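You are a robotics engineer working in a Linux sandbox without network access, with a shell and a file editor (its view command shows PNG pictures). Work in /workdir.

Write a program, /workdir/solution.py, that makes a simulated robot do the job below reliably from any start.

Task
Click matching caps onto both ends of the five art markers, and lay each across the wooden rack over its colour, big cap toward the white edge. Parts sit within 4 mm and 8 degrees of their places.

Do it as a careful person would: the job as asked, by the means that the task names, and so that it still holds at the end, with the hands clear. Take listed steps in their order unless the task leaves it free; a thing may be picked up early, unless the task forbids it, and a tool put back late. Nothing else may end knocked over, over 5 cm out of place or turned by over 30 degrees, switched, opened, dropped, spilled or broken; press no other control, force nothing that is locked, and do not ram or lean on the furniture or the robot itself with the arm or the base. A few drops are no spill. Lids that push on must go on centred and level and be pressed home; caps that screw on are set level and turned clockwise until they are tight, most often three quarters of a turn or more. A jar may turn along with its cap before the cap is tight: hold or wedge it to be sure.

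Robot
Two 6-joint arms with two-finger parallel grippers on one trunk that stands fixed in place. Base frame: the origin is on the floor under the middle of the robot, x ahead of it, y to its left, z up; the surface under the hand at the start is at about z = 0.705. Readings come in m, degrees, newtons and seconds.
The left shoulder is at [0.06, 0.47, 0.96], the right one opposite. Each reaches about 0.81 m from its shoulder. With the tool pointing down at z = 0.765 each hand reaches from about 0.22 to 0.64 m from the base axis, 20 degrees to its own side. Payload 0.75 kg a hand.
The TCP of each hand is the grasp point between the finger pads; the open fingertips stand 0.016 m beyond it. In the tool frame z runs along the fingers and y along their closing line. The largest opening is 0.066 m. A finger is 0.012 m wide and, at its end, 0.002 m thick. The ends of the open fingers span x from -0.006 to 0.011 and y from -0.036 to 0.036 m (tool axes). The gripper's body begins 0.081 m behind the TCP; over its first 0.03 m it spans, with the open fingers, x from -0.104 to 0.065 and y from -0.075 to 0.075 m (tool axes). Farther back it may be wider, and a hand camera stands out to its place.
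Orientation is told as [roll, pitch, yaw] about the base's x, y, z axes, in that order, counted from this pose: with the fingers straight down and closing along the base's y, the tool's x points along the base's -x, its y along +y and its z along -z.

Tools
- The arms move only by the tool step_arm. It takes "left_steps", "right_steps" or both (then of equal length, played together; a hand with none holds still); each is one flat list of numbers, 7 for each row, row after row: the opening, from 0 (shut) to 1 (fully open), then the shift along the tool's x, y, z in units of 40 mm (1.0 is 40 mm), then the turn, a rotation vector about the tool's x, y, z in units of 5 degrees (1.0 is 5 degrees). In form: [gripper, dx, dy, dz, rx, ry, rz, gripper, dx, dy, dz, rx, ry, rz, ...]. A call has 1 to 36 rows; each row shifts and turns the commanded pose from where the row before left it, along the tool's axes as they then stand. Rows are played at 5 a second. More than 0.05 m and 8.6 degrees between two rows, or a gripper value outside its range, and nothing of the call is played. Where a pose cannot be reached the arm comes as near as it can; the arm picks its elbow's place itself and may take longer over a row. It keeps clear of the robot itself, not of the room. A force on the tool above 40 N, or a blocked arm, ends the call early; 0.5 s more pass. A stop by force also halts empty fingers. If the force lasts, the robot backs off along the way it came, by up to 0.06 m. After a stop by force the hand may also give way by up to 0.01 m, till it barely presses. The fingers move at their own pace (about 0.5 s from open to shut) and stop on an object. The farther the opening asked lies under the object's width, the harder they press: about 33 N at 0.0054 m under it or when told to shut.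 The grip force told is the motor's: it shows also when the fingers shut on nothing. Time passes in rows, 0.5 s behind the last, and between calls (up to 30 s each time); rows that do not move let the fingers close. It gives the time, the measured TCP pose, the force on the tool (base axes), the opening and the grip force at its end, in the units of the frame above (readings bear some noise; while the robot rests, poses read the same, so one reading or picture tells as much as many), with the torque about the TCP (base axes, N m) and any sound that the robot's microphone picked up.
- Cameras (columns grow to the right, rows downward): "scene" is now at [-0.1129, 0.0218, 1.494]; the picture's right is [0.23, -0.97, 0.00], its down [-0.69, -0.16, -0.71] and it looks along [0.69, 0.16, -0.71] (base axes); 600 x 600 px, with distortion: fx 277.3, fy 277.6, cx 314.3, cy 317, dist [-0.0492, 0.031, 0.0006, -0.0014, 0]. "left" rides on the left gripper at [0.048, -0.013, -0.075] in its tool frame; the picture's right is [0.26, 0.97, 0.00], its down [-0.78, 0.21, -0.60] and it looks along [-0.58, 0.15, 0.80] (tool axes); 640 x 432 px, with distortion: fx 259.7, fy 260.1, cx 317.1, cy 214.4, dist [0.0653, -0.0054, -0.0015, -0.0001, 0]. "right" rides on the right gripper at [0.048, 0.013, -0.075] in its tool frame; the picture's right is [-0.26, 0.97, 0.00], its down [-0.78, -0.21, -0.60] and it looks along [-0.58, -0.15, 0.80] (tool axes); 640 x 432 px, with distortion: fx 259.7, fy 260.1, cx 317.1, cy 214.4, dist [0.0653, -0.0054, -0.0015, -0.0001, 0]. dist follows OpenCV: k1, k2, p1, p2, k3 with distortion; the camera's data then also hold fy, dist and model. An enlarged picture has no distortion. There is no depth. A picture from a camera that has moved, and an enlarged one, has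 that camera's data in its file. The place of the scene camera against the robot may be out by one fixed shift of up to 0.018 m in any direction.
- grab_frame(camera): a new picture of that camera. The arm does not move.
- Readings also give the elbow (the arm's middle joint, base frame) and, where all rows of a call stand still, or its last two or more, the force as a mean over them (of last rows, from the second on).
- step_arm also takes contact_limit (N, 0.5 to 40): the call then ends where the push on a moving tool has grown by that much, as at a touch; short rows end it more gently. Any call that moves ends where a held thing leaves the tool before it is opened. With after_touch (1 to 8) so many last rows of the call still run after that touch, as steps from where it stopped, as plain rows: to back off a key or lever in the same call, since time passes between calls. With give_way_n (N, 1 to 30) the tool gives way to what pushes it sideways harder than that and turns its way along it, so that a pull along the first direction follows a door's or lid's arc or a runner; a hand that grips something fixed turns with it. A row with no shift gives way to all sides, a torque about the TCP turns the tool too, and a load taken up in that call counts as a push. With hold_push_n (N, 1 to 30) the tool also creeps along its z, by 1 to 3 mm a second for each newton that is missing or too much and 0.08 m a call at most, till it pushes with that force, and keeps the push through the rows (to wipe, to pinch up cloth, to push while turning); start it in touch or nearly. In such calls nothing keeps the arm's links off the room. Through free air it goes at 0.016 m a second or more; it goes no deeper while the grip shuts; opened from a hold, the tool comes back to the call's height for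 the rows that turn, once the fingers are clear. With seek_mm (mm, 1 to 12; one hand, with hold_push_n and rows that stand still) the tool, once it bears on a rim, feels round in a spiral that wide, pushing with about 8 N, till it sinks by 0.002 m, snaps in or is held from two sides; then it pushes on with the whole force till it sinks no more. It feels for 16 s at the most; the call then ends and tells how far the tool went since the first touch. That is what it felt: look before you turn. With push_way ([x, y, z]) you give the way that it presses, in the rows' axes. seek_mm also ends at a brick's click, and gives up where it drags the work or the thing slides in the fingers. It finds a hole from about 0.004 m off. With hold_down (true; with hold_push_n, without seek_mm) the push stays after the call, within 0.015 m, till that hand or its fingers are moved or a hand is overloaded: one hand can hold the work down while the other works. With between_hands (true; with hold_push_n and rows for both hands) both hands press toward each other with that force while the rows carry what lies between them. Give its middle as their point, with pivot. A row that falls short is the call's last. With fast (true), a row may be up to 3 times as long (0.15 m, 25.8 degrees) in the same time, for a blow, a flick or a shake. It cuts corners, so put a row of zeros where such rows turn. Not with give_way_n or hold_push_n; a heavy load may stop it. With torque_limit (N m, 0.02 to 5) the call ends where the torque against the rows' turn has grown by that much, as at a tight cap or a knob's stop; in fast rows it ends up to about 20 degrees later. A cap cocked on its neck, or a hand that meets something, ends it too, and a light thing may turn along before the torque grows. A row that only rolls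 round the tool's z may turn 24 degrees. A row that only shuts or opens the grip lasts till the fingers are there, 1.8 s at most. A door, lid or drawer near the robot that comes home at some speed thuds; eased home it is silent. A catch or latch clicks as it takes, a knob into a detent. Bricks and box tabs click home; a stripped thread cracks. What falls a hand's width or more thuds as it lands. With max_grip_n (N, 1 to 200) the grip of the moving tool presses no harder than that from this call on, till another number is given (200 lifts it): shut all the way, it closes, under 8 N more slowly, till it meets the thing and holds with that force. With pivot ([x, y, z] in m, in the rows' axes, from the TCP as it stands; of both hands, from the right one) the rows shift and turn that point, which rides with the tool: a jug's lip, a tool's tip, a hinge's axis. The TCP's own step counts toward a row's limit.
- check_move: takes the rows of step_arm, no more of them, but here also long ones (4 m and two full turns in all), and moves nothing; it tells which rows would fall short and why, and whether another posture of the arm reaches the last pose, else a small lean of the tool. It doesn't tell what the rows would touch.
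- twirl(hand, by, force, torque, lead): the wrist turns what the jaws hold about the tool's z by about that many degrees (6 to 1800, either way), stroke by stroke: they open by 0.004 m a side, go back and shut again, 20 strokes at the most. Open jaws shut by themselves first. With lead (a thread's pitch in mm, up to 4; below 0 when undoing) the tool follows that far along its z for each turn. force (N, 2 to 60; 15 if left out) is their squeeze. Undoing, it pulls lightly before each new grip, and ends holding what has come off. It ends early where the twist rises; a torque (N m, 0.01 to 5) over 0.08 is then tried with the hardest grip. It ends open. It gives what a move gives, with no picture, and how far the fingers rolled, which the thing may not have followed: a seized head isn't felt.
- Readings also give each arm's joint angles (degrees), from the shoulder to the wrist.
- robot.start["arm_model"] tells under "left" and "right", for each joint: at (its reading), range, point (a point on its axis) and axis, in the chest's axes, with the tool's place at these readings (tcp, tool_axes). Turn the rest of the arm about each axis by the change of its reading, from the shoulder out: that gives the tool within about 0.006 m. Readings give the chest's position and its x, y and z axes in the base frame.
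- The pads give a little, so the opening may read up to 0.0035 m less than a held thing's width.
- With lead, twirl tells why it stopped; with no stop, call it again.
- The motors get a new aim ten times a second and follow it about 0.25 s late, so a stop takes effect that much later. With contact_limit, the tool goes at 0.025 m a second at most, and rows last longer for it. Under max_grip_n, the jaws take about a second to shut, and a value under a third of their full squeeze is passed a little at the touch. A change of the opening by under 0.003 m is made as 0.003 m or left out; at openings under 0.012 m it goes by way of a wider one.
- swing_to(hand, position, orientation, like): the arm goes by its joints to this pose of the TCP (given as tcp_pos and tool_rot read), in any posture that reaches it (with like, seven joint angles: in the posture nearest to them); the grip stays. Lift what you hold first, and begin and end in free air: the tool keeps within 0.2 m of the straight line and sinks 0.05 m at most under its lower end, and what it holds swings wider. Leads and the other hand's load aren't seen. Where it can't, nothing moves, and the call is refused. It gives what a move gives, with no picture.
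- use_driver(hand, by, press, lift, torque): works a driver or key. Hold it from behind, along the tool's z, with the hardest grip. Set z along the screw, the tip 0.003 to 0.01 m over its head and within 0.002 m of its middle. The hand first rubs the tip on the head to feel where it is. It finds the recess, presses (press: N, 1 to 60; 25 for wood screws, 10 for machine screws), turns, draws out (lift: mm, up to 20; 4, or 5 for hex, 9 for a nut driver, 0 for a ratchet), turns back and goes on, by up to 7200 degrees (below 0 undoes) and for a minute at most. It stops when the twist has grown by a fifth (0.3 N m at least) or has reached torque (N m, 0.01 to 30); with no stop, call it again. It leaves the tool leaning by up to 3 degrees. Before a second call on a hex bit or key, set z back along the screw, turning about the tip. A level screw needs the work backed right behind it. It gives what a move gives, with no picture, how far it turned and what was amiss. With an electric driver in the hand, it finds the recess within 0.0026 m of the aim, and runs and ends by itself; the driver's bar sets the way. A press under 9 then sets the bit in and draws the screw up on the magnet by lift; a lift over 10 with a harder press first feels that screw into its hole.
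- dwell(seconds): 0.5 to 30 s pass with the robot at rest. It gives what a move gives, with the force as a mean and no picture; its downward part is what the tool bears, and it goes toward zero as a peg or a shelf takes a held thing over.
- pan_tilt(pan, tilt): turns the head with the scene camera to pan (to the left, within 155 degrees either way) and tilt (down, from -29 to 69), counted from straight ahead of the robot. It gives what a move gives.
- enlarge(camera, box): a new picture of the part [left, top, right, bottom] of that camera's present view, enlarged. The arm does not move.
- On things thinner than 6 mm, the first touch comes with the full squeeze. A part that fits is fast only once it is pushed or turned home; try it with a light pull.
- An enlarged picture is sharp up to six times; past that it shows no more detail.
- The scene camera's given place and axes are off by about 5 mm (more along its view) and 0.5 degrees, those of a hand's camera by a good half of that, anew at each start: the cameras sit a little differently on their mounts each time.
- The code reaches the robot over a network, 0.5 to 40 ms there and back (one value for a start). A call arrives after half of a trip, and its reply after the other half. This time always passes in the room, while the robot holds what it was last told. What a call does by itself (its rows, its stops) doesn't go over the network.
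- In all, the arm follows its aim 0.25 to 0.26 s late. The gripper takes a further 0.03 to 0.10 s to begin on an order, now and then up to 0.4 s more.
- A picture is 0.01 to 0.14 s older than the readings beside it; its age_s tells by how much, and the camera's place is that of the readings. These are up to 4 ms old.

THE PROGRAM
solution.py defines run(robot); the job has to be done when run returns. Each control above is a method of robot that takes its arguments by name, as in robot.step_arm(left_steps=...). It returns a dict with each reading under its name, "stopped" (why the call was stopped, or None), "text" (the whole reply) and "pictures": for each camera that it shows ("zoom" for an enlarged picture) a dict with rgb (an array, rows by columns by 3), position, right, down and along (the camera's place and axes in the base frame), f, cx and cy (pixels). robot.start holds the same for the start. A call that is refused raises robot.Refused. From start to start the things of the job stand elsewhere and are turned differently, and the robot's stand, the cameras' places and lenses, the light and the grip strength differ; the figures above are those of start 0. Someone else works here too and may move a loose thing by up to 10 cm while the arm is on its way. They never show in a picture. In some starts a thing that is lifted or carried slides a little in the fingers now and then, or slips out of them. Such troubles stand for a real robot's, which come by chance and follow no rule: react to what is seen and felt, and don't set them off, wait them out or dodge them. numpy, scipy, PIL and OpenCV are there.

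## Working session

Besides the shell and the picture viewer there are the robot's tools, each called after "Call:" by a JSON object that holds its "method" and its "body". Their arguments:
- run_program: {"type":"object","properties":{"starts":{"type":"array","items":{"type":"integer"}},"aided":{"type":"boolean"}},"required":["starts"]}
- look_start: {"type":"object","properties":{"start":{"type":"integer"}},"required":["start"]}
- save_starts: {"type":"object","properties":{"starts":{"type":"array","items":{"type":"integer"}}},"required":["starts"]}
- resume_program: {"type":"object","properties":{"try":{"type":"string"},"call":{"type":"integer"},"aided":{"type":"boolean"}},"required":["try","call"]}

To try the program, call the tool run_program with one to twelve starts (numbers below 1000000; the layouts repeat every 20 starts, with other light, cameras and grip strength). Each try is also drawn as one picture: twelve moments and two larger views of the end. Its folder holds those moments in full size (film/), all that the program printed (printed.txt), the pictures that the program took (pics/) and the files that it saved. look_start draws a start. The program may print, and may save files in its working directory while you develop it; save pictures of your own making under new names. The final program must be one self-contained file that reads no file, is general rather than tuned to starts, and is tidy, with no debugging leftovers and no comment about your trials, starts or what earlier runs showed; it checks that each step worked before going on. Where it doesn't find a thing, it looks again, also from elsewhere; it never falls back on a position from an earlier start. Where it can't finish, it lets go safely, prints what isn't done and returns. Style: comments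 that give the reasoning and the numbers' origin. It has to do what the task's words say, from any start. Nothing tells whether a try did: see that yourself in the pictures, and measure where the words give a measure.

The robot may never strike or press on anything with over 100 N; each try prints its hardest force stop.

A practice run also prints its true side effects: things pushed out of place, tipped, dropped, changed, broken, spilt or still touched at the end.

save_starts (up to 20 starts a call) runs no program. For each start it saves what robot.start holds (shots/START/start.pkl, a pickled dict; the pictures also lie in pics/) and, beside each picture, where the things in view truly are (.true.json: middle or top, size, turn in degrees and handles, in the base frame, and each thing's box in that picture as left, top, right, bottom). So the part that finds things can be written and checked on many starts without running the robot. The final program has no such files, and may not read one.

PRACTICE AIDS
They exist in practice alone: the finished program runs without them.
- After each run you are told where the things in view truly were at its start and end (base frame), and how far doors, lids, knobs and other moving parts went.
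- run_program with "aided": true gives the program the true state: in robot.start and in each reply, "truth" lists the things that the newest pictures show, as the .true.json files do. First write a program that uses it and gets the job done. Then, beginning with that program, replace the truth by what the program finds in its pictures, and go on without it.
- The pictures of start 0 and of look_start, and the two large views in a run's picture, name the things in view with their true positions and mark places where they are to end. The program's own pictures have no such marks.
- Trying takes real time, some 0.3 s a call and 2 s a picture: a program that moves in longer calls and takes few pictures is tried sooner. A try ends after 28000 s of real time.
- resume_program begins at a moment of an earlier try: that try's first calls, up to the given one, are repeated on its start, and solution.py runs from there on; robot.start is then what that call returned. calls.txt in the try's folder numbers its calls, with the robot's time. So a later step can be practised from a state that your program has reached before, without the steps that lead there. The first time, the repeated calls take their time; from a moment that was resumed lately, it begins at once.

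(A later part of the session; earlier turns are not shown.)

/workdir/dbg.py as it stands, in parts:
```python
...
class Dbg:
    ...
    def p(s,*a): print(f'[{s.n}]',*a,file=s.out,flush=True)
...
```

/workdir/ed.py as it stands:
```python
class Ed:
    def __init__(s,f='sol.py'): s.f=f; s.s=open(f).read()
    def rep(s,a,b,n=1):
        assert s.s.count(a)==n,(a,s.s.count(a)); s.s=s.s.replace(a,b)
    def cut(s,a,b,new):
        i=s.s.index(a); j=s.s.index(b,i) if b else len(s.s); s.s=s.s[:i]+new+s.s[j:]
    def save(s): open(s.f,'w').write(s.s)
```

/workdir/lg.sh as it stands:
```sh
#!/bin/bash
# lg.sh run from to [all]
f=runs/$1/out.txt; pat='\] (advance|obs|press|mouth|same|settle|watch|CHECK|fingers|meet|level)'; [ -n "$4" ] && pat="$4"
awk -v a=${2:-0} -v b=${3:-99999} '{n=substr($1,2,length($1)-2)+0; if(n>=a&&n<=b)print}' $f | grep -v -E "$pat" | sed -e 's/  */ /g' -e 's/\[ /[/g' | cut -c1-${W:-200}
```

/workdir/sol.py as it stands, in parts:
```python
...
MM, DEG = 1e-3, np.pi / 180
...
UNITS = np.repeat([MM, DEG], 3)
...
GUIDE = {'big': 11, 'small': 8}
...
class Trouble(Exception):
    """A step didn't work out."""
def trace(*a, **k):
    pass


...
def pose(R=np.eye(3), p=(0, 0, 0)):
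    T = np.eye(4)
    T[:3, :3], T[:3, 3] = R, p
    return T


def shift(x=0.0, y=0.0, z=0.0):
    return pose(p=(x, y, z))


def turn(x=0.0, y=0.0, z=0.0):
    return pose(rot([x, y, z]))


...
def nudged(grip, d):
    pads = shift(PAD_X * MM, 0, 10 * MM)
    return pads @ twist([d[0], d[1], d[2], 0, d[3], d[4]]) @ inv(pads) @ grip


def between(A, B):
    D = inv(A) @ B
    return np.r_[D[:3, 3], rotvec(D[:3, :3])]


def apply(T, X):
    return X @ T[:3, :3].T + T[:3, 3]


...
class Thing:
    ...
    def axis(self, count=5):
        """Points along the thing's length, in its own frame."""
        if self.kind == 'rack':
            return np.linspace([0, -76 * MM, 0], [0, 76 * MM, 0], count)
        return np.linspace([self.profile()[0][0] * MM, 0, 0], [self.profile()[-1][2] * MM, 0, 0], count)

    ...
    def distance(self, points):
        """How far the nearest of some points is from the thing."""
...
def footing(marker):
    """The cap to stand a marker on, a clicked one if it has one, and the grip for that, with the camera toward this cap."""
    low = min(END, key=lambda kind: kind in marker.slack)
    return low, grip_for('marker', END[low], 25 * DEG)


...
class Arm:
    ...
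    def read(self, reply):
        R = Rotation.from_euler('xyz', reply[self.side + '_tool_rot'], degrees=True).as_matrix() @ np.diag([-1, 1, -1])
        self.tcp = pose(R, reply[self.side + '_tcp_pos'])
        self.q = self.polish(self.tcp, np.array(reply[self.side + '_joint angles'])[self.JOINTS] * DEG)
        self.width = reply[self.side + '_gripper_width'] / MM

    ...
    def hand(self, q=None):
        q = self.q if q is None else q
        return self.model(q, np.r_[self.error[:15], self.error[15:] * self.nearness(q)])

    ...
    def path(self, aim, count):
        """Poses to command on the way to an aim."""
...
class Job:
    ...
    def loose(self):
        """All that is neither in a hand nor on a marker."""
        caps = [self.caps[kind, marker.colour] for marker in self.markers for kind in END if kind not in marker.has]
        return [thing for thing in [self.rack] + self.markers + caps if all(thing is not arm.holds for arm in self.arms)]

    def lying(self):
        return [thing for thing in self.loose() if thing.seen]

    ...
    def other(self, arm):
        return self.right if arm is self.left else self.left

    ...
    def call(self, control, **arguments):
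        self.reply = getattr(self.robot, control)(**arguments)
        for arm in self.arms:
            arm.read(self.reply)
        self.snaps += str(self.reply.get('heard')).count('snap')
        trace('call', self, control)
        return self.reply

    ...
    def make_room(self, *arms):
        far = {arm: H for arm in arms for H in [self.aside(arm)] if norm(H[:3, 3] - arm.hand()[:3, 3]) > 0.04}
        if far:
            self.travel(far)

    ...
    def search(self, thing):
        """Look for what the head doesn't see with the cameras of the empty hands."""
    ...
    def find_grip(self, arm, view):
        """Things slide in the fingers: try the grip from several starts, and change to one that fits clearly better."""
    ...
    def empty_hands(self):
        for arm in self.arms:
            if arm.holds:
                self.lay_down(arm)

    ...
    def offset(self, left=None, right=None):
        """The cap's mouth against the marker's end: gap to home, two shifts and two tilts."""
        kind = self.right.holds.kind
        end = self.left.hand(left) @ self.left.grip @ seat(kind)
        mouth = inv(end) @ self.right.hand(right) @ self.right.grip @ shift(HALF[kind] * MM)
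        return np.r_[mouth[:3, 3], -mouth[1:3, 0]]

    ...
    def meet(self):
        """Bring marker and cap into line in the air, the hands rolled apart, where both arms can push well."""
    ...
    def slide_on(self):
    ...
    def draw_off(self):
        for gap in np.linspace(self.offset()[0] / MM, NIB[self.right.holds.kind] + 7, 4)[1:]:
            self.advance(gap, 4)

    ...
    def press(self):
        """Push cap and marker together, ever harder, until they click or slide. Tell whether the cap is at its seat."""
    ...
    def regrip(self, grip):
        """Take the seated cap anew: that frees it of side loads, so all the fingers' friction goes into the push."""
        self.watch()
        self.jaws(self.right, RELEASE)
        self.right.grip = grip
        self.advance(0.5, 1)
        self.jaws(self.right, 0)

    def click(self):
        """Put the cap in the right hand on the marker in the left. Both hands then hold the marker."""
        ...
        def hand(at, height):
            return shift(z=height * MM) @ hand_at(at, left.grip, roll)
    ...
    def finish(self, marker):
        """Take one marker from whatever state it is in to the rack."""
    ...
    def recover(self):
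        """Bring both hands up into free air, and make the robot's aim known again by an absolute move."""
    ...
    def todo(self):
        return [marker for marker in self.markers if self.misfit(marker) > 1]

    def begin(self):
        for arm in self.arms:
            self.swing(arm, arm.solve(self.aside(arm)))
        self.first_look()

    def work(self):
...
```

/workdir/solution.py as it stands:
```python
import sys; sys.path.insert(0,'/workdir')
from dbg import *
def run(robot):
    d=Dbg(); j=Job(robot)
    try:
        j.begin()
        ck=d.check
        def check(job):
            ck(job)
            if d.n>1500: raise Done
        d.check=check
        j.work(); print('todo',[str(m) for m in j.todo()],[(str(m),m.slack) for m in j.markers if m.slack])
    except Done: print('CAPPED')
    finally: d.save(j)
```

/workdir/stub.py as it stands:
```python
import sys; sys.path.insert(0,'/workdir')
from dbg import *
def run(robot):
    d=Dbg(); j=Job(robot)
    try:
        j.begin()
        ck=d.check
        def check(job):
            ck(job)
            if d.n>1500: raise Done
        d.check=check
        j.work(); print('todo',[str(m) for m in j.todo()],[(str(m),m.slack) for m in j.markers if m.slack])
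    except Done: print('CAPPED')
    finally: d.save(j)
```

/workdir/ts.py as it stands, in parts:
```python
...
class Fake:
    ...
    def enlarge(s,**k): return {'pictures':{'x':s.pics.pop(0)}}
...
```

```bash
cd /workdir && for r in 14 16 19; do echo == $r; python3 - <<E
import re
L=open('/workdir/runs/033_start$r/out.txt').read().splitlines()
last=None;n=0
for l in L:
    if ' poke ' in l: last=l;n+=1
    elif ' raising ' in l: print(l[:170])
    elif last and 'SOUND' not in l: print('   ',n,last[:150]); last=None;n=0
    if 'STOPPED' in l: print(l[:150])
E
done; python3 ev.py 033
```

```text
== 14
[198] raising 677 1.0 (array([ 0.32, -0.06,  0.79]), array([ 0.  , -0.64]), np.float64(0.0), array([ 15., -90.]))
    6 [230] poke 1.5 [-0.43  0.23 -2.08] [ 0.01 -0.02 -0.41] [0.4, 0.1, -1.1] [2.6, 4.4, 18.2]
[368] STOPPED stopped in row 1 (left hand): the held thing left the tool; the commanded pose is now the measured one ['heard: thud, thud, thud, thud',
[675] raising 694 1.0 (array([ 0.32, -0.04,  0.79]), array([-0.32, -0.56]), np.float64(0.0), array([ 15., -90.]))
    16 [715] poke 1.5 [-1.64 -1.74 -1.29] [-0.67  0.04 -1.74] [-0.7, -2.3, -0.9] [0.4, 5.3, 24.3]
[917] raising 689 1.0 (array([ 0.32, -0.04,  0.79]), array([-0.32, -0.56]), np.float64(0.0), array([ 15., -90.]))
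    7 [950] poke 1.5 [-1.8  -2.51 -2.95] [ 0.31  0.06 -0.28] [-2.5, 1.3, 2.7] [-0.5, 2.0, 8.4]
[1195] raising 682 2.3 (array([0.35, 0.08, 0.79]), array([-0.49, -0.85]), np.float64(0.0), array([30., 90.]))
    10 [1232] poke 1.5 [-1.29 -1.61 -2.42] [-0.2  -0.18 -1.29] [-1.4, -0.6, 3.1] [-1.2, 1.1, 20.0]
== 16
[207] raising 376 7.2 (array([0.46, 0.04, 0.79]), array([-0.49, -0.85]), np.float64(-29.999999999999996), array([ 30., -90.]))
    13 [255] poke 1.5 [-2.03 -1.91 -2.87] [-1.94 -0.93 -1.38] [0.9, -1.6, 1.8] [-12.8, -11.2, 17.8]
[488] raising 575 1.0 (array([0.26, 0.02, 0.79]), array([-0.32, -0.56]), np.float64(0.0), array([ 15., -90.]))
    10 [525] poke 1.5 [-0.8  -2.04 -3.4 ] [-0.2  -0.08 -0.34] [0.8, -1.1, 0.1] [-2.1, -5.1, 11.9]
[749] raising 655 1.0 (array([0.26, 0.04, 0.79]), array([-0.56, -0.32]), np.float64(0.0), array([ 15., -90.]))
    11 [783] poke 1.5 [-1.55 -2.09 -1.96] [-0.48 -0.82 -0.37] [0.8, -2.4, 1.7] [0.9, 9.7, 19.1]
[1019] raising 490 8.0 (array([ 0.4 , -0.06,  0.79]), array([0.85, 0.49]), np.float64(29.999999999999996), array([ 15., -90.]))
    14 [1058] poke 1.5 [-1.37 -1.08 -2.81] [-0.47 -0.96 -0.98] [-0.2, 0.6, 4.0] [6.8, 9.7, 21.6]
[1281] raising 671 1.1 (array([0.26, 0.06, 0.79]), array([-0.56, -0.32]), np.float64(0.0), array([15., 90.]))
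    10 [1317] poke 1.5 [-1.72 -1.59  1.07] [-1.33 -1.26 -0.53] [2.4, -5.2, -4.1] [3.4, 15.1, 21.1]
== 19
[199] raising 747 1.0 (array([ 0.25, -0.06,  0.79]), array([-0.32, -0.56]), np.float64(0.0), array([ 15., -90.]))
    14 [238] poke 1.5 [-1.18 -3.14 -4.03] [ 1.23  0.65 -0.47] [-0.4, -0.9, 1.8] [-2.5, -3.7, 15.1]
[448] raising 760 1.0 (array([ 0.25, -0.06,  0.79]), array([-0.32, -0.56]), np.float64(0.0), array([ 15., -90.]))
    15 [491] poke 1.5 [-0.51 -2.34 -4.42] [ 0.21  0.54 -0.46] [-1.6, 3.1, 4.1] [2.9, 2.5, 21.2]
[683] raising 816 1.0 (array([ 0.25, -0.06,  0.79]), array([-0.32, -0.56]), np.float64(0.0), array([ 15., -90.]))
    7 [717] poke 1.5 [-2.1  -3.62 -2.36] [-0.19 -0.31 -0.3 ] [-2.2, 1.3, 2.1] [1.1, 3.9, 11.2]
[959] raising 822 1.0 (array([ 0.25, -0.06,  0.79]), array([-0.32, -0.56]), np.float64(0.0), array([ 15., -90.]))
    13 [998] poke 1.5 [-0.37 -1.33 -4.05] [ 0.45  0.07 -0.3 ] [0.0, 0.5, 3.1] [0.8, 3.8, 17.6]
[1209] raising 802 2.1 (array([0.34, 0.08, 0.79]), array([-0.49, -0.85]), np.float64(0.0), array([30., 90.]))
    8 [1245] poke 1.5 [-2.4  -2.65 -0.74] [-1.29 -0.69 -1.39] [-0.5, -1.8, -1.9] [-3.0, -5.0, 12.6]
033_start14
  274 r strain 1.1 roll 10 tilt 15 gx 2 rack [0. 0. 0.] [('purple', [-0.3, 0.2, 12.0, 0.4, 123.5])]
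  726 l strain 0.0 roll 0 tilt 25 gx 2 rack [0. 0. 0.] [('green', [-0.8, -0.0, 12.0, 0.4, 123.5])]
  999 l strain 3.1 roll -15 tilt 0 gx 3 rack [0. 0. 0.] [('yellow', [-0.5, 0.0, 12.0, 0.4, 123.5])]
  1245 l strain 0.0 roll 0 tilt 25 gx 1 rack [0. 0. 0.] [('red', [-1.9, 0.6, 12.0, 0.3, 122.5])]
  end {'red': [-1.9, 0.6, 0.3], 'yellow': [-0.5, 0.0, 0.4], 'green': [-0.8, -0.0, 0.4], 'blue': [-20.4, -144.7, 115.1], 'purple': [-0.3, 0.2, 0.4]}
033_start16
  300 r strain 0.0 roll 0 tilt -11 gx 4 rack [0. 0. 0.] [('red', [-0.5, 0.2, 12.0, -0.1, 123.1])]
  570 r strain 0.0 roll 0 tilt 9 gx 3 rack [0. 0. 0.] [('yellow', [-0.6, 0.1, 12.0, 0.3, 122.6])]
  826 r strain 0.0 roll 0 tilt -10 gx 3 rack [0. 0. 0.] [('green', [-0.7, 0.1, 12.0, -0.1, 123.1])]
  1103 r strain 0.0 roll 0 tilt -10 gx 3 rack [0. 0. 0.] [('blue', [-1.1, 0.5, 12.0, -0.1, 123.1])]
  1328 l strain 0.0 roll 0 tilt -26 gx 2 rack [0. 0. 0.] [('purple', [-0.9, 0.0, 12.0, -0.1, 123.1])]
  end {'red': [-0.5, 0.2, -0.1], 'yellow': [-0.6, 0.1, 0.3], 'green': [-0.7, 0.1, -0.1], 'blue': [-1.1, 0.5, -0.1], 'purple': [-0.9, 0.0, -0.1]}
033_start19
  248 l strain 1.5 roll -5 tilt -25 gx 3 rack [0. 0. 0.] [('purple', [-0.1, -0.5, 12.0, 0.5, 123.0])]
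  501 l strain 0.2 roll -5 tilt -24 gx 2 rack [0. 0. 0.] [('blue', [-0.1, -0.5, 12.0, 0.5, 123.0])]
  764 r strain 0.7 roll -10 tilt 19 gx 3 rack [0. 0. 0.] [('green', [-0.1, -0.5, 12.0, 0.5, 123.0])]
  1008 l strain 0.0 roll 0 tilt -25 gx 1 rack [0. 0. 0.] [('yellow', [-0.1, -0.5, 12.0, 0.5, 123.0])]
  1293 l strain 0.0 roll 0 tilt -4 gx 3 rack [0. 0. 0.] [('red', [-2.1, -0.5, 12.0, 0.5, 123.0])]
  end {'red': [-2.1, -0.5, 0.5], 'yellow': [-0.1, -0.5, 0.5], 'green': [-0.1, -0.5, 0.5], 'blue': [-0.1, -0.5, 0.5], 'purple': [-0.1, -0.5, 0.5]}
```

```bash
cd /workdir && cat > e13.py <<'E'
from ed import Ed
e=Ed()
e.cut("    def regrip(self, grip):","    def click(self):","")
e.cut("        marker, cap, grip = left.holds, right.holds, right.grip","        if self.snaps or (left.holds and self.gap <",'''        marker, cap = left.holds, right.holds
        self.meet()
        self.snaps = 0
        for _ in range(4):
            try:
                if (self.gap < GUIDE[cap.kind] + 3 or self.slide_on()) and self.press():
                    break
                self.draw_off()
            except Trouble as trouble:
                print(trouble)
                if self.snaps or not (left.holds and right.holds):
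                    break
                self.gap = self.offset()[0] / MM
        trace('clicked', str(cap), self.snaps, round(self.gap, 1))
''')
e.save()
E
python3 e13.py; W=260 ./lg.sh 029_start0 392 432 'same' | head -50; python3 pc.py 029_start0 m.png 3 0.8 402 403 404 345 346 347
```

```text
[394] obs left [0.28 -0. -0.11 -0. -0.02 -0.08] right [-0.12 0.2 -0.11 0. -0.01 -0.01] <green marker> [-0.08 -0.02 0.32 -0.18 0.08] l77/125 r46/69 s131/198 <small green cap> [-0.09 -0.02 0.14 1.12 -0.23] l19/51 r16/40 s16/63 hits 305 546
[394] watch [19.2 0.05 -0.42] [1.4 0.21]
[395] advance 19.0 [20. -0.43 -0.02] [-0.08 0.13]
[396] advance 16.25 [17.17 -0.51 0.16] [-0.22 -0.3 ]
[397] advance 13.5 [12.81 0.97 -0.16] [0.4 0.07]
[398] advance 10.75 [11.25 0.17 -0.71] [0.19 -0.44]
[399] advance 8.0 [11.52 -0.63 0.7 ] [0.11 0.18]
[400] advance 8.0 [10.88 -0.41 0.85] [-0.2 0.33]
[401] advance 8.0 [9.75 -0.2 0.46] [-0.13 0.12]
[404] slid small green cap 24 14 [17.05 -0.34 2.59 0.13 -13.19 -0.21]
[404] obs left [-0.16 -0.1 -0.04 -0. -0.03 -0.06] right [-0.11 0.24 -0.32 -0. 0.02 -0. ] <green marker> [0.02 0.04 -0.11 -0.15 0.1 ] l72/128 r49/77 s126/198 <small green cap> [0.66 0.19 -0.03 2.9 -0.2 ] l2/37 r25/49 s14/63 hits 288 552
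[404] watch [-7.4 -7.96 0.57] [15.79 0.51]
[405] press 3.0 [-15.73 -7.83 0.45] [16.03 0.01] [-9.1, 6.0, -1.2] [5.2, 2.0, -1.5]
[406] press 6.0 [-15.96 -7.42 0.28] [15.5 -0.56] [-6.0, 1.3, 0.0] [11.4, 5.7, -1.6]
[407] press 9.0 [-16.21 -6.9 0.08] [15.64 -0.61] [-9.2, 0.4, -1.3] [12.5, 4.7, -1.5]
[408] press 12.0 [-16.19 -6.99 0.12] [15.71 -0.54] [-13.8, 3.8, 0.3] [17.0, 4.3, -0.8]
[409] SOUND snap
[409] press 15.0 [-17.29 -6.7 0.1 ] [15.65 -0.74] [-14.0, -1.3, -0.8] [13.5, -2.6, 1.2]
[410] clicked small green cap 1 False -17.3
[415] shelve left 0.0 0.0
[422] obs left [0.55 0.54 -0.01 -0.01 0.12 -0.21] <green marker> [0.25 0.06 -0.44 1.06 -0.04] l109/136 hits 573 790
[422] sight rack 0.6 [0.28 -0.07 0.89 1.18 -0.19 0.12]
[424] settle left 1 [0.29 0.87 0.97] [0.24 -0.17 -0.06]
[426] settle left 2 [0.06 0.18 -0.72] [0.15 -0.06 -0.1 ]
152 152
```

View /workdir/m.png

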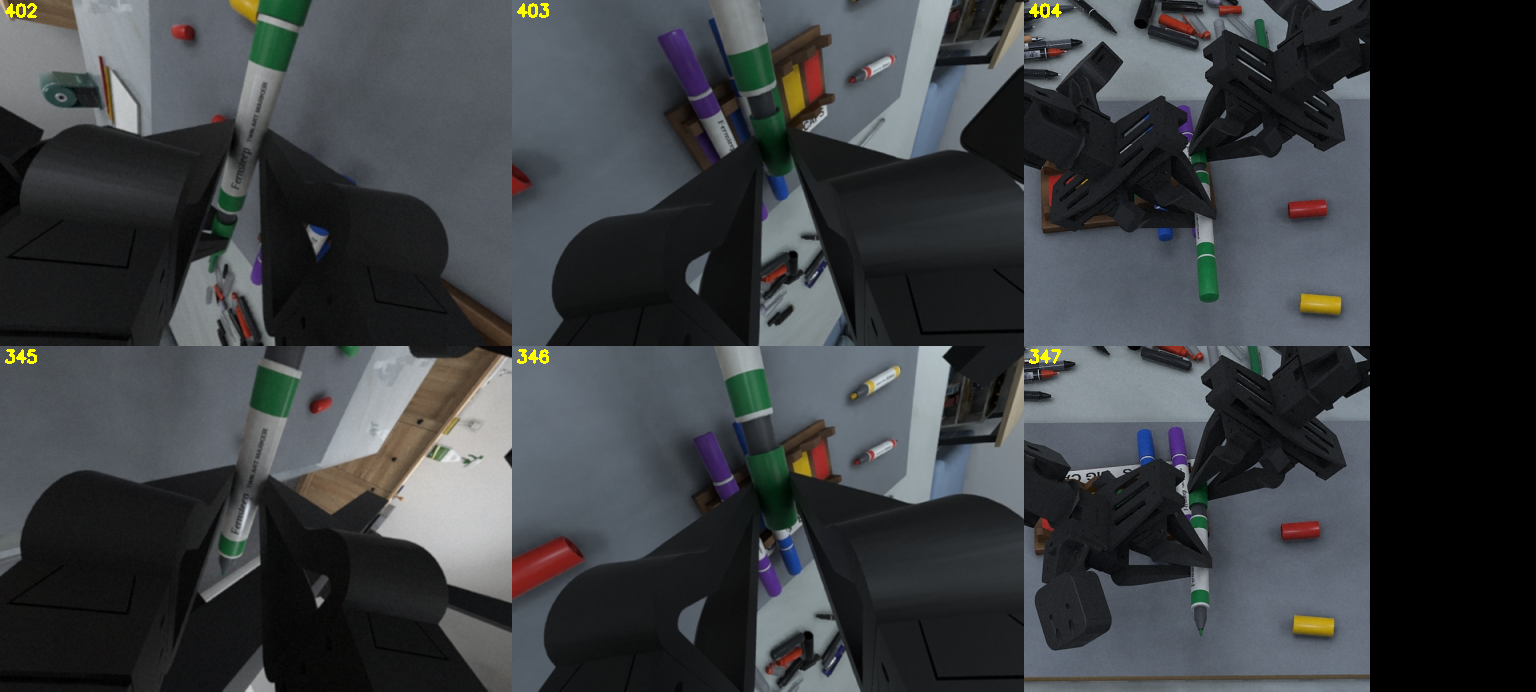

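```bash
cd /workdir && cat > e14.py <<'E'
from ed import Ed
e=Ed()
e.rep('''            if arm.holds:
                self.find_grip(arm, view)''','''            if arm.holds and lying:
                self.find_grip(arm, view)''')
e.save()
E
python3 e14.py && cat > stub_fault.py <<'E'
import sys; sys.path.insert(0,'/workdir')
from dbg import *
def run(robot):
    d=Dbg(); j=Job(robot); rng=np.random.default_rng(int(abs(robot.start['left_tcp_pos'][0])*1e4)+SEED)
    travel,fetch,hover=Job.travel,Job.fetch,Job.hover
    def displace(self,t):
        for _ in range(200):
            a=rng.uniform(0,6.28); r=rng.choice([.008,.015,.03,.06,.1]); P=shift(r*np.cos(a),r*np.sin(a))@t.pose@turn(z=rng.uniform(-25,25)*DEG)
            pts=apply(P,t.axis(15))
            if min(o.distance(pts) for o in self.lying() if o is not t)>(.05 if t is self.rack else .016):
                d.p('FAULT moved',t,round(r*1000),between(t.pose,P)/UNITS); t.pose=P; return
    def fetch2(self,arm,thing,*a):
        if rng.random()<P_MOVE: displace(self,thing)
        return fetch(self,arm,thing,*a)
    shelve=Job.shelve
    def shelve2(self,arm):
        if not self.rack.has and rng.random()<P_RACK: displace(self,self.rack)
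        return shelve(self,arm)
    def travel2(self,hands):
        travel(self,hands)
        for arm in hands:
            if arm.holds and arm.holds is not self.other(arm).holds:
                u=rng.random()
                if u<P_DROP:
                    d.p('FAULT drop',arm.holds,apply(arm.hand()@arm.grip,np.zeros(3)))
                    for g in (.33,0): self.call('step_arm',**{arm.side+'_steps':[g,0,0,0,0,0,0]*3})
                elif u<P_DROP+P_SLIDE:
                    v=[rng.choice([-1,1])*rng.uniform(2,7)*MM,0,rng.uniform(-1,1)*MM,rng.uniform(-10,10)*DEG,0]
                    d.p('FAULT slide',arm.holds,np.array(v)/[MM,MM,MM,DEG,DEG]); arm.grip=nudged(arm.grip,v)
    Job.travel,Job.fetch,Job.shelve=travel2,fetch2,shelve2
    try:
        j.begin()
        ck=d.check
        def check(job):
            ck(job)
            if d.n>1700: raise Done
        d.check=check
        j.work(); print('todo',[str(m) for m in j.todo()],[(str(m),m.slack) for m in j.markers if m.slack])
    except Done: print('CAPPED')
    finally: d.save(j)
SEED,P_MOVE,P_RACK,P_DROP,P_SLIDE=0,.2,.5,.06,.15
E
cp stub_fault.py solution.py
```

```text
(no output)
```

Call:
{"method": "run_program", "body": {"starts": [23,38,31], "aided": true}}

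```text
start 23: the program ran to its end; ended at 1453 s after 952 calls; force stops 0; side effects: none; picture: runs/034_start23/film.png
truly, at the start (base frame, m): wooden marker rack middle [0.33, 0.159, 0.726], turned 23.0 degrees; red art marker middle [0.473, 0.365, 0.721], turned 74.0 degrees; yellow art marker middle [0.383, 0.362, 0.721], turned 83.0 degrees; green art marker middle [0.321, 0.347, 0.721], turned 75.0 degrees; blue art marker middle [0.531, 0.35, 0.721], turned 81.0 degrees; purple art marker middle [0.428, 0.341, 0.721], turned 79.0 degrees; big red art marker cap middle [0.417, -0.012, 0.722], turned 79.0 degrees; small red art marker cap middle [0.356, -0.119, 0.721], turned 103.0 degrees; big yellow art marker cap middle [0.311, -0.016, 0.722], turned 69.0 degrees; small yellow art marker cap middle [0.514, -0.125, 0.721], turned 80.0 degrees; big green art marker cap middle [0.52, -0.018, 0.722], turned 82.0 degrees; small green art marker cap middle [0.413, -0.129, 0.721], turned 84.0 degrees; big blue art marker cap middle [0.369, -0.031, 0.722], turned 89.0 degrees; small blue art marker cap middle [0.46, -0.115, 0.721], turned 98.0 degrees; big purple art marker cap middle [0.462, -0.027, 0.722], turned 65.0 degrees; small purple art marker cap middle [0.312, -0.125, 0.721], turned 88.0 degrees
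truly, at the end (base frame, m): wooden marker rack middle [0.33, 0.158, 0.726], turned 23.0 degrees; red art marker middle [0.311, 0.22, 0.738], turned -67.0 degrees; yellow art marker middle [0.323, 0.19, 0.738], turned -67.0 degrees; green art marker middle [0.336, 0.161, 0.738], turned -67.0 degrees; blue art marker middle [0.349, 0.132, 0.738], turned 113.0 degrees; purple art marker middle [0.362, 0.102, 0.738], turned -106.0 degrees; big red art marker cap middle [0.355, 0.238, 0.738], turned 113.0 degrees; small red art marker cap middle [0.241, 0.191, 0.738], turned 113.0 degrees; big yellow art marker cap middle [0.367, 0.209, 0.738], turned 113.0 degrees; small yellow art marker cap middle [0.254, 0.161, 0.738], turned -67.0 degrees; big green art marker cap middle [0.38, 0.18, 0.738], turned 113.0 degrees; small green art marker cap middle [0.267, 0.132, 0.738], turned -67.0 degrees; big blue art marker cap middle [0.393, 0.15, 0.738], turned -67.0 degrees; small blue art marker cap middle [0.28, 0.103, 0.738], turned -67.0 degrees; big purple art marker cap middle [0.406, 0.121, 0.738], turned 113.0 degrees; small purple art marker cap middle [0.293, 0.073, 0.738], turned -67.0 degrees
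the big purple cap is not where it was: looking again
the blue marker is not where it was: looking again
the blue marker is not in the hand: looking again
the green marker is not where it was: looking again
the big yellow cap is not where it was: looking again
the red marker is not where it was: looking again
the big red cap is not where it was: looking again
the small red cap is not where it was: looking again
the small red cap is not in the hand: looking again
todo [] []

start 38: the program ran to its end; ended at 1230 s after 829 calls; force stops 0; side effects: none; picture: runs/034_start38/film.png
truly, at the start (base frame, m): wooden marker rack middle [0.462, 0.139, 0.726], turned 86.0 degrees; red art marker middle [0.475, 0.337, 0.721], turned 93.0 degrees; yellow art marker middle [0.384, 0.333, 0.721], turned 102.0 degrees; green art marker middle [0.322, 0.319, 0.721], turned 94.0 degrees; blue art marker middle [0.532, 0.322, 0.721], turned 100.0 degrees; purple art marker middle [0.43, 0.312, 0.721], turned 98.0 degrees; big red art marker cap middle [0.419, -0.04, 0.722], turned 102.0 degrees; small red art marker cap middle [0.358, -0.147, 0.721], turned 105.0 degrees; big yellow art marker cap middle [0.313, -0.044, 0.722], turned 91.0 degrees; small yellow art marker cap middle [0.516, -0.154, 0.721], turned 82.0 degrees; big green art marker cap middle [0.522, -0.046, 0.722], turned 105.0 degrees; small green art marker cap middle [0.415, -0.157, 0.721], turned 86.0 degrees; big blue art marker cap middle [0.371, -0.059, 0.722], turned 111.0 degrees; small blue art marker cap middle [0.462, -0.143, 0.721], turned 100.0 degrees; big purple art marker cap middle [0.464, -0.056, 0.722], turned 87.0 degrees; small purple art marker cap middle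 [0.314, -0.153, 0.721], turned 90.0 degrees
truly, at the end (base frame, m): wooden marker rack middle [0.462, 0.139, 0.726], turned 86.0 degrees; red art marker middle [0.399, 0.15, 0.738], turned 176.0 degrees; yellow art marker middle [0.431, 0.148, 0.738], turned 176.0 degrees; green art marker middle [0.463, 0.146, 0.738], turned -4.0 degrees; blue art marker middle [0.495, 0.143, 0.738], turned -4.0 degrees; purple art marker middle [0.527, 0.141, 0.738], turned 176.0 degrees; big red art marker cap middle [0.402, 0.198, 0.738], turned -4.0 degrees; small red art marker cap middle [0.394, 0.076, 0.738], turned -4.0 degrees; big yellow art marker cap middle [0.434, 0.196, 0.738], turned 176.0 degrees; small yellow art marker cap middle [0.426, 0.073, 0.738], turned -4.0 degrees; big green art marker cap middle [0.466, 0.193, 0.738], turned 176.0 degrees; small green art marker cap middle [0.458, 0.071, 0.738], turned -4.0 degrees; big blue art marker cap middle [0.498, 0.191, 0.738], turned 176.0 degrees; small blue art marker cap middle [0.489, 0.069, 0.738], turned -4.0 degrees; big purple art marker cap middle [0.53, 0.189, 0.738], turned 176.0 degrees; small purple art marker cap middle [0.521, 0.067, 0.738], turned -4.0 degrees
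the purple marker is not in the hand: looking again
the green marker is not where it was: looking again
the small yellow cap is not where it was: looking again
the red marker is not in the hand: looking again
todo [] []

start 31: the program ran to its end; ended at 1151 s after 767 calls; force stops 0; side effects: none; picture: runs/034_start31/film.png
truly, at the start (base frame, m): wooden marker rack middle [0.492, -0.04, 0.726], turned 136.0 degrees; red art marker middle [0.422, 0.195, 0.721], turned 104.0 degrees; yellow art marker middle [0.331, 0.19, 0.721], turned 112.0 degrees; green art marker middle [0.27, 0.175, 0.721], turned 105.0 degrees; blue art marker middle [0.479, 0.18, 0.721], turned 111.0 degrees; purple art marker middle [0.377, 0.17, 0.721], turned 109.0 degrees; big red art marker cap middle [0.37, -0.183, 0.722], turned 115.0 degrees; small red art marker cap middle [0.31, -0.291, 0.721], turned 106.0 degrees; big yellow art marker cap middle [0.264, -0.188, 0.722], turned 105.0 degrees; small yellow art marker cap middle [0.468, -0.295, 0.721], turned 83.0 degrees; big green art marker cap middle [0.473, -0.188, 0.722], turned 118.0 degrees; small green art marker cap middle [0.367, -0.3, 0.721], turned 88.0 degrees; big blue art marker cap middle [0.322, -0.202, 0.722], turned 123.0 degrees; small blue art marker cap middle [0.413, -0.285, 0.721], turned 102.0 degrees; big purple art marker cap middle [0.415, -0.198, 0.722], turned 101.0 degrees; small purple art marker cap middle [0.266, -0.297, 0.721], turned 92.0 degrees
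truly, at the end (base frame, m): wooden marker rack middle [0.492, -0.04, 0.726], turned 136.0 degrees; red art marker middle [0.442, -0.081, 0.738], turned -134.0 degrees; yellow art marker middle [0.465, -0.059, 0.738], turned -134.0 degrees; green art marker middle [0.486, -0.035, 0.738], turned -134.0 degrees; blue art marker middle [0.51, -0.013, 0.738], turned 126.0 degrees; purple art marker middle [0.532, 0.01, 0.738], turned -160.0 degrees; big red art marker cap middle [0.408, -0.047, 0.738], turned -135.0 degrees; small red art marker cap middle [0.496, -0.133, 0.738], turned 46.0 degrees; big yellow art marker cap middle [0.431, -0.025, 0.738], turned -134.0 degrees; small yellow art marker cap middle [0.519, -0.111, 0.738], turned 46.0 degrees; big green art marker cap middle [0.452, -0.001, 0.738], turned -134.0 degrees; small green art marker cap middle [0.54, -0.087, 0.738], turned 46.0 degrees; big blue art marker cap middle [0.476, 0.02, 0.738], turned -134.0 degrees; small blue art marker cap middle [0.564, -0.066, 0.738], turned 46.0 degrees; big purple art marker cap middle [0.498, 0.044, 0.738], turned -134.0 degrees; small purple art marker cap middle [0.586, -0.042, 0.738], turned 46.0 degrees
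the blue marker is not where it was: looking again
todo [] []
```

```bash
cd /workdir; for s in 23 38 31; do echo == $s; grep -E "FAULT|PRINT|slid |clicked|STOPPED|thud" runs/034_start$s/out.txt | cut -c1-130; done; python3 ev.py 034 | grep -E "end|start"
```

```text
== 23
[33] FAULT moved big purple cap 30 [-25.6   15.64  -0.01   0.     0.     7.73]
[40] PRINT the big purple cap is not where it was: looking again
[73] FAULT slide big purple cap [-4.57  0.    0.84 -2.46  0.  ]
[104] clicked big purple cap 1 -0.2
[160] clicked small purple cap 1 -0.2
[185] FAULT moved blue marker 100 [-90.6   42.33  -0.08   0.     0.    13.22]
[190] PRINT the blue marker is not where it was: looking again
[263] clicked big blue cap 1 -2.2
[268] FAULT moved small blue cap 8 [-3.42 -7.23  0.   -0.   -0.    6.76]
[270] FAULT drop blue marker [0.38 0.23 0.8 ]
[273] PRINT the blue marker is not in the hand: looking again
[362] clicked small blue cap 1 -1.1
[388] FAULT moved green marker 15 [ 5.07 14.12 -0.   -0.   -0.    7.23]
[392] PRINT the green marker is not where it was: looking again
[474] clicked big green cap 1 -1.8
[528] clicked small green cap 1 -0.4
[537] FAULT slide green marker [ 6.56  0.   -0.49 -3.19  0.  ]
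[539] slid green marker 56 42 [-5.94 -0.09 -0.76 -0.   -5.34  0.11]
[563] FAULT moved big yellow cap 8 [  5.25   6.04   0.01   0.    -0.   -23.26]
[570] PRINT the big yellow cap is not where it was: looking again
[609] FAULT slide yellow marker [2.92 0.   0.49 7.69 0.  ]
[642] clicked big yellow cap 1 -1.7
[664] FAULT slide small yellow cap [ 2.42  0.   -0.35 -9.61  0.  ]
[692] clicked small yellow cap 1 -1.0
[716] FAULT moved red marker 8 [7.79 1.82 0.02 0.   0.   9.39]
[720] PRINT the red marker is not where it was: looking again
[747] FAULT moved big red cap 15 [  9.89 -11.28  -0.02   0.    -0.   -12.24]
[754] PRINT the big red cap is not where it was: looking again
[817] clicked big red cap 1 -1.4
[822] FAULT moved small red cap 60 [37.13 47.13  0.02 -0.   -0.   14.92]
[828] PRINT the small red cap is not where it was: looking again
[862] FAULT drop small red cap [ 0.45 -0.07  0.82]
[863] SOUND thud
[865] PRINT the small red cap is not in the hand: looking again
[927] clicked small red cap 1 -0.9
[937] FAULT slide red marker [ 4.32  0.    0.89 -6.3   0.  ]
== 38
[33] FAULT drop purple marker [0.42 0.24 0.8 ]
[34] SOUND thud
[37] PRINT the purple marker is not in the hand: looking again
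[86] FAULT slide purple marker [ 6.12  0.   -0.46 -1.69  0.  ]
[122] clicked big purple cap 1 -1.4
[143] FAULT slide purple marker [ 4.76  0.    0.01 -4.44  0.  ]
[150] slid purple marker 134 104 [ 4.56  0.16 -0.43  0.04  6.38  0.2 ]
[172] clicked small purple cap 1 -0.5
[229] FAULT slide big blue cap [-2.82  0.   -0.9  -3.38  0.  ]
[263] clicked big blue cap 1 -1.9
[285] FAULT slide blue marker [-4.68  0.    0.44  0.52  0.  ]
[317] clicked small blue cap 1 -1.1
[346] FAULT moved green marker 30 [20.99 21.43  0.01 -0.    0.   -6.37]
[353] PRINT the green marker is not where it was: looking again
[395] FAULT slide green marker [-4.49  0.   -0.32  7.43  0.  ]
[425] clicked big green cap 1 -0.5
[478] clicked small green cap 1 -0.9
[560] clicked big yellow cap 1 -1.0
[565] FAULT moved small yellow cap 60 [17.6  57.36  0.02  0.    0.   -1.85]
[571] PRINT the small yellow cap is not where it was: looking again
[634] clicked small yellow cap 1 -1.3
[716] clicked big red cap 1 -1.0
[723] FAULT drop red marker [0.34 0.24 0.79]
[724] SOUND thud
[726] PRINT the red marker is not in the hand: looking again
[773] FAULT slide small red cap [3.74 0.   0.42 1.06 0.  ]
[805] clicked small red cap 1 -2.5
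== 31
[84] clicked big red cap 1 -3.1
[137] clicked small red cap 1 -2.4
[196] FAULT slide big yellow cap [3.03 0.   0.71 0.27 0.  ]
[231] clicked big yellow cap 1 -3.3
[284] clicked small yellow cap 1 -1.1
[328] FAULT slide green marker [6.62 0.   0.07 4.15 0.  ]
[351] slid green marker 109 25 [-6.66 -0.1   0.36 -0.02  4.24  0.12]
[377] clicked big green cap 1 -0.9
[430] clicked small green cap 1 0.1
[461] FAULT moved blue marker 100 [-8.75 99.62 -0.    0.    0.   17.36]
[466] PRINT the blue marker is not where it was: looking again
[510] FAULT slide blue marker [4.56 0.   0.96 1.3  0.  ]
[517] slid blue marker 65 42 [-3.18 -0.15  3.32  0.1   1.06  0.15]
[539] clicked big blue cap 1 -0.8
[592] clicked small blue cap 1 -0.3
[687] clicked big purple cap 1 -1.8
[740] clicked small purple cap 1 -1.7
034_start23
  end {'red': [-2.0, 0.5, -0.6], 'yellow': [-2.0, 0.5, 0.0], 'green': [-1.4, 0.7, 0.0], 'blue': [-0.9, 0.5, -0.4], 'purple': [-0.5, 0.2, 0.0]}
034_start31
  end {'red': [-0.6, -0.2, -0.3], 'yellow': [-1.8, -0.0, -0.3], 'green': [-0.3, 0.1, -0.3], 'blue': [-2.9, 0.3, -0.3], 'purple': [-2.1, -0.2, -0.3]}
034_start38
  end {'red': [-1.0, -0.3, 0.2], 'yellow': [-1.3, -0.4, 0.3], 'green': [-1.6, -0.5, 0.2], 'blue': [-1.4, -0.0, -0.2], 'purple': [-1.1, -0.1, -0.2]}
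```

```bash
cd /workdir && cp stub.py solution.py && cat > e15.py <<'E'
from ed import Ed
e=Ed()
e.rep("        self.raw = rgb\n","        self.raw = rgb  # dev\n")
e.rep("        for k in range(tries):\n","        for _ in range(tries):\n")
e.rep("trace('settle', arm, k,","trace('settle', arm, _,")
e.rep("options.append((cost, hands, x, y, yaw))","options.append((cost, hands))")
e.rep("""        cost, hands, *spot = min(options, key=first)
        trace('meet', round(cost, 1), spot)
""","""        _, hands = min(options, key=first)
        trace('meet', round(_, 1))
""")
e.rep('''    def call(self, control, **arguments):
        self.reply = getattr(self.robot, control)(**arguments)
        for arm in self.arms:
            arm.read(self.reply)
        self.snaps += str(self.reply.get('heard')).count('snap')
        trace('call', self, control)
        return self.reply
''','''    def ask(self, control, **arguments):
        reply = getattr(self.robot, control)(**arguments)
        self.snaps += str(reply.get('heard')).count('snap')
        return reply

    def call(self, control, **arguments):
        reply = self.ask(control, **arguments)
        for arm in self.arms:
            arm.read(reply)
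        self.reply = reply  # dev
        trace('call', self, control)
        return reply
''')
e.rep("self.robot, self.reply, self.plain = robot, robot.start, robot.start['pictures']","self.robot, self.plain = robot, robot.start['pictures']")
e.rep("reply = self.robot.grab_frame(camera=camera)","reply = self.ask('grab_frame', camera=camera)")
e.rep("reply = self.robot.enlarge(camera=camera, box","reply = self.ask('enlarge', camera=camera, box")
e.rep("""        self.snaps += str(reply.get('heard')).count('snap')
        picture,""","        picture,")
e.rep('''            self.make_room(arm)
        if not thing.seen:
            self.empty_hands()
            raise Trouble(f'the {thing} is nowhere to be seen')
''','''            self.make_room(arm)
        return thing.seen
''')
e.rep('''            if thing in self.loose() and not thing.seen:
                self.search(thing)
''','''            if thing in self.loose() and not thing.seen and not self.search(thing):
                marker.rounds += 2
                self.empty_hands()
                raise Trouble(f'the {thing} is nowhere to be seen')
''')
e.rep("except (Trouble, self.robot.Refused) as trouble:","except (Trouble, self.robot.Refused, np.linalg.LinAlgError) as trouble:")
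e.rep('''                if todo:
                    marker = max(todo, key=self.urgency)
                    marker.rounds += 1
                    self.finish(marker)
                elif self.left.holds or self.right.holds:
                    self.empty_hands()
                else:
                    return
''','''                if not todo:
                    return
                marker = max(todo, key=self.urgency)
                marker.rounds += 1
                self.finish(marker)
''')
e.rep('''    def report(self):
''','''    def stop(self):
        for _ in range(3):
            with suppress(Trouble, self.robot.Refused):
                if self.left.holds or self.right.holds:
                    self.recover()
                    self.empty_hands()
                return self.make_room(*self.arms)

    def report(self):
''')
e.rep("    job.report()","    job.stop()\n    job.report()")
e.rep('''        left, right = self.arms
        low, grip = footing(marker)''','''        left, right = self.arms
        low, grip = footing(marker)''')
e.save()
E
python3 e15.py && grep -n "self.reply" sol.py && cp sol.py old/sol_e15.py && sed -n '/def lay_down/,/def empty_hands/p;/def finish/,$p' sol.py
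```

```text
731:        self.reply = reply  # dev
1364:            trace('press', force, self.offset()[:3] / MM, self.offset()[3:] / DEG, self.reply['left_contact_force'], self.reply['right_contact_force'])
1427:                trace('poke', more, stray, (top() - aim) / MM, self.reply['left_contact_force'], self.reply['right_contact_force'])
    def lay_down(self, arm):
        """Lay what a hand holds on a free spot of the mat that suits whoever needs it next."""
        thing, (low, high), options = arm.holds, self.mat, []
        taker = self.right if thing.kind in END else self.left if len(thing.has) < 2 or thing.slack else self.other(arm)
        grip = footing(thing)[1] if self.to_squeeze(thing) else grip_for(thing.kind, 1, 0)
        for place in self.places():
            place = shift(z=REST[thing.kind] * MM) @ place
            points = apply(place, thing.axis(15))
            if np.maximum(low - points, points - high)[:, :2].max() < 10 * MM and (gap := self.room_for(points)) > 14 * MM:
                now, later = self.strain(arm, hand_at(place, arm.grip, 0)) / 4, self.strain(taker, hand_at(place, grip, 0)) / 4
                options.append((min(now, 5) + min(later, HARD) + max(35 - gap / MM, 0) ** 2 / 100
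                                + norm(place[:3, 3] - arm.hand()[:3, 3]), place))
        strain, roll, place = min(((rank + strain, roll, place) for rank, place in sorted(options, key=first)[:30]
                                   for strain, roll in [self.berth(arm, place, arm.grip)]), key=first, default=(np.inf, 0, 0))
        trace('lay_down', str(thing), len(options), strain, roll / DEG, strain < np.inf and (place[:3, 3], place[:2, 0]))
        if strain == np.inf:
            raise Trouble(f'there is no room to lay the {thing} down')
        self.hover(arm, place, roll)
        self.move({arm: hand_at(shift(z=0.035) @ place, arm.grip, roll)}, rest=1)
        self.observe([self.wrist_view(arm)], [arm])
        self.put(arm, place, roll, 1)
        self.make_room(arm)

    def empty_hands(self):
    def finish(self, marker):
        """Take one marker from whatever state it is in to the rack."""
        left, right = self.arms
        caps = [self.caps[kind, marker.colour] for kind in END if kind not in marker.has]
        for thing in [self.rack, marker] + caps:
            if thing in self.loose() and not thing.seen and not self.search(thing):
                marker.rounds += 2
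                self.empty_hands()
                raise Trouble(f'the {thing} is nowhere to be seen')
        for arm, needs in ((left, [marker]), (right, caps or [marker])):
            if arm.holds and arm.holds not in needs:
                return self.lay_down(arm)
            if caps and any(self.relay(arm, thing) for thing in needs if thing is not arm.holds):
                return
        if self.to_squeeze(marker):
            if left.holds or right.holds:
                return self.empty_hands()
            self.squeeze(marker)
            if not left.holds:
                return
        place = self.rack.pose @ slot(marker.colour)

        def by_barrel(arm, grip):
            return self.berth(arm, place, grip, marker)[0]

        def by_cap(cap, grip):
            return HANDOVER + by_barrel(right, marker_in(cap.kind, grip))
        if not (caps or left.holds or right.holds):
            arm = min(self.arms, key=lambda arm: min(now + min(by_barrel(arm, grip), HARD) for now, grip, _ in self.grasps(arm, marker)))
            self.fetch(arm, marker, lambda grip: by_barrel(arm, grip))
        if caps and not right.holds:
            for cap in caps:
                if not cap.mouth_seen:
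                    self.make_room(left)
                    self.peek(right, cap)
        ease = {cap: np.inf if cap is right.holds else min(now + by_cap(cap, grip) for now, grip, _ in self.grasps(right, cap))
                for cap in caps}
        caps.sort(key=lambda cap: (cap is not right.holds, -ease[cap]))
        if caps and not left.holds:
            self.fetch(left, marker, lambda grip: min(by_barrel(left, grip), ease[caps[-1]]))
        for cap in caps:
            stay = by_barrel(left, left.grip) if cap is caps[-1] else 0
            if not right.holds:
                self.fetch(right, cap, lambda grip: min(stay, by_cap(cap, grip)) if stay > HANDOVER else 0)
            self.click()
            if not (left.holds and right.holds):
                raise Trouble(f'one hand has lost the {marker}')
            self.let_go(left if stay > HANDOVER + by_barrel(right, right.grip) and not marker.slack else right)
        if self.to_squeeze(marker):
            return self.lay_down(left)
        self.shelve(left if left.holds else right)

    def recover(self):
        """Bring both hands up into free air, and make the robot's aim known again by an absolute move."""
        if self.left.holds and self.left.holds is self.right.holds:
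            self.let_go(self.right)
        for arm in self.arms:
            if not arm.holds and arm.lowest() < 0.82:
                self.jaws(arm, RELEASE)
                self.withdraw(arm)
        self.make_room(*self.arms)
        for arm in self.arms:
            arm.aim = arm.q + arm.lead(arm.q)
            self.anchor(arm)

    def todo(self):
        return [marker for marker in self.markers if self.misfit(marker) > 1]

    def begin(self):
        for arm in self.arms:
            self.swing(arm, arm.solve(self.aside(arm)))
        self.first_look()

    def work(self):
        shaken = False
        for _ in range(6 * ROUNDS):
            try:
                if shaken:
                    self.recover()
                shaken = False
                self.survey()
                trace('checkpoint', self)
                todo = [marker for marker in self.todo() if marker.rounds < ROUNDS]
                if not todo:
                    return
                marker = max(todo, key=self.urgency)
                marker.rounds += 1
                self.finish(marker)
            except (Trouble, self.robot.Refused, np.linalg.LinAlgError) as trouble:
                print(f'{trouble}: looking again')
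                shaken = True

    def stop(self):
        for _ in range(3):
            with suppress(Trouble, self.robot.Refused):
                if self.left.holds or self.right.holds:
                    self.recover()
                    self.empty_hands()
                return self.make_room(*self.arms)

    def report(self):
        for marker in self.markers:
            faults = [f'its {kind} cap is not on' for kind in END if kind not in marker.has]
            faults += [f'its {kind} cap was not heard to click' for kind in marker.slack]
            faults += ['it is not in its place on the rack'] * (marker in self.todo())
            print(f'{marker}: ' + ('not done: ' + ', '.join(faults) if faults else 'done'))

    def urgency(self, marker):
        """What is in hand comes first, then the far slots, so that the arm never leans over a marker that is done."""
        held = any(arm.holds and arm.holds.colour == marker.colour for arm in self.arms)
        return held, -(marker.rounds // 5), norm((self.rack.pose @ slot(marker.colour))[:3, 3] - self.left.points[1]) if self.rack.seen else 0


def run(robot):
    job = Job(robot)
    try:
        job.begin()
        job.work()
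    except (Trouble, robot.Refused) as trouble:
        print(trouble)
    job.stop()
    job.report()
```

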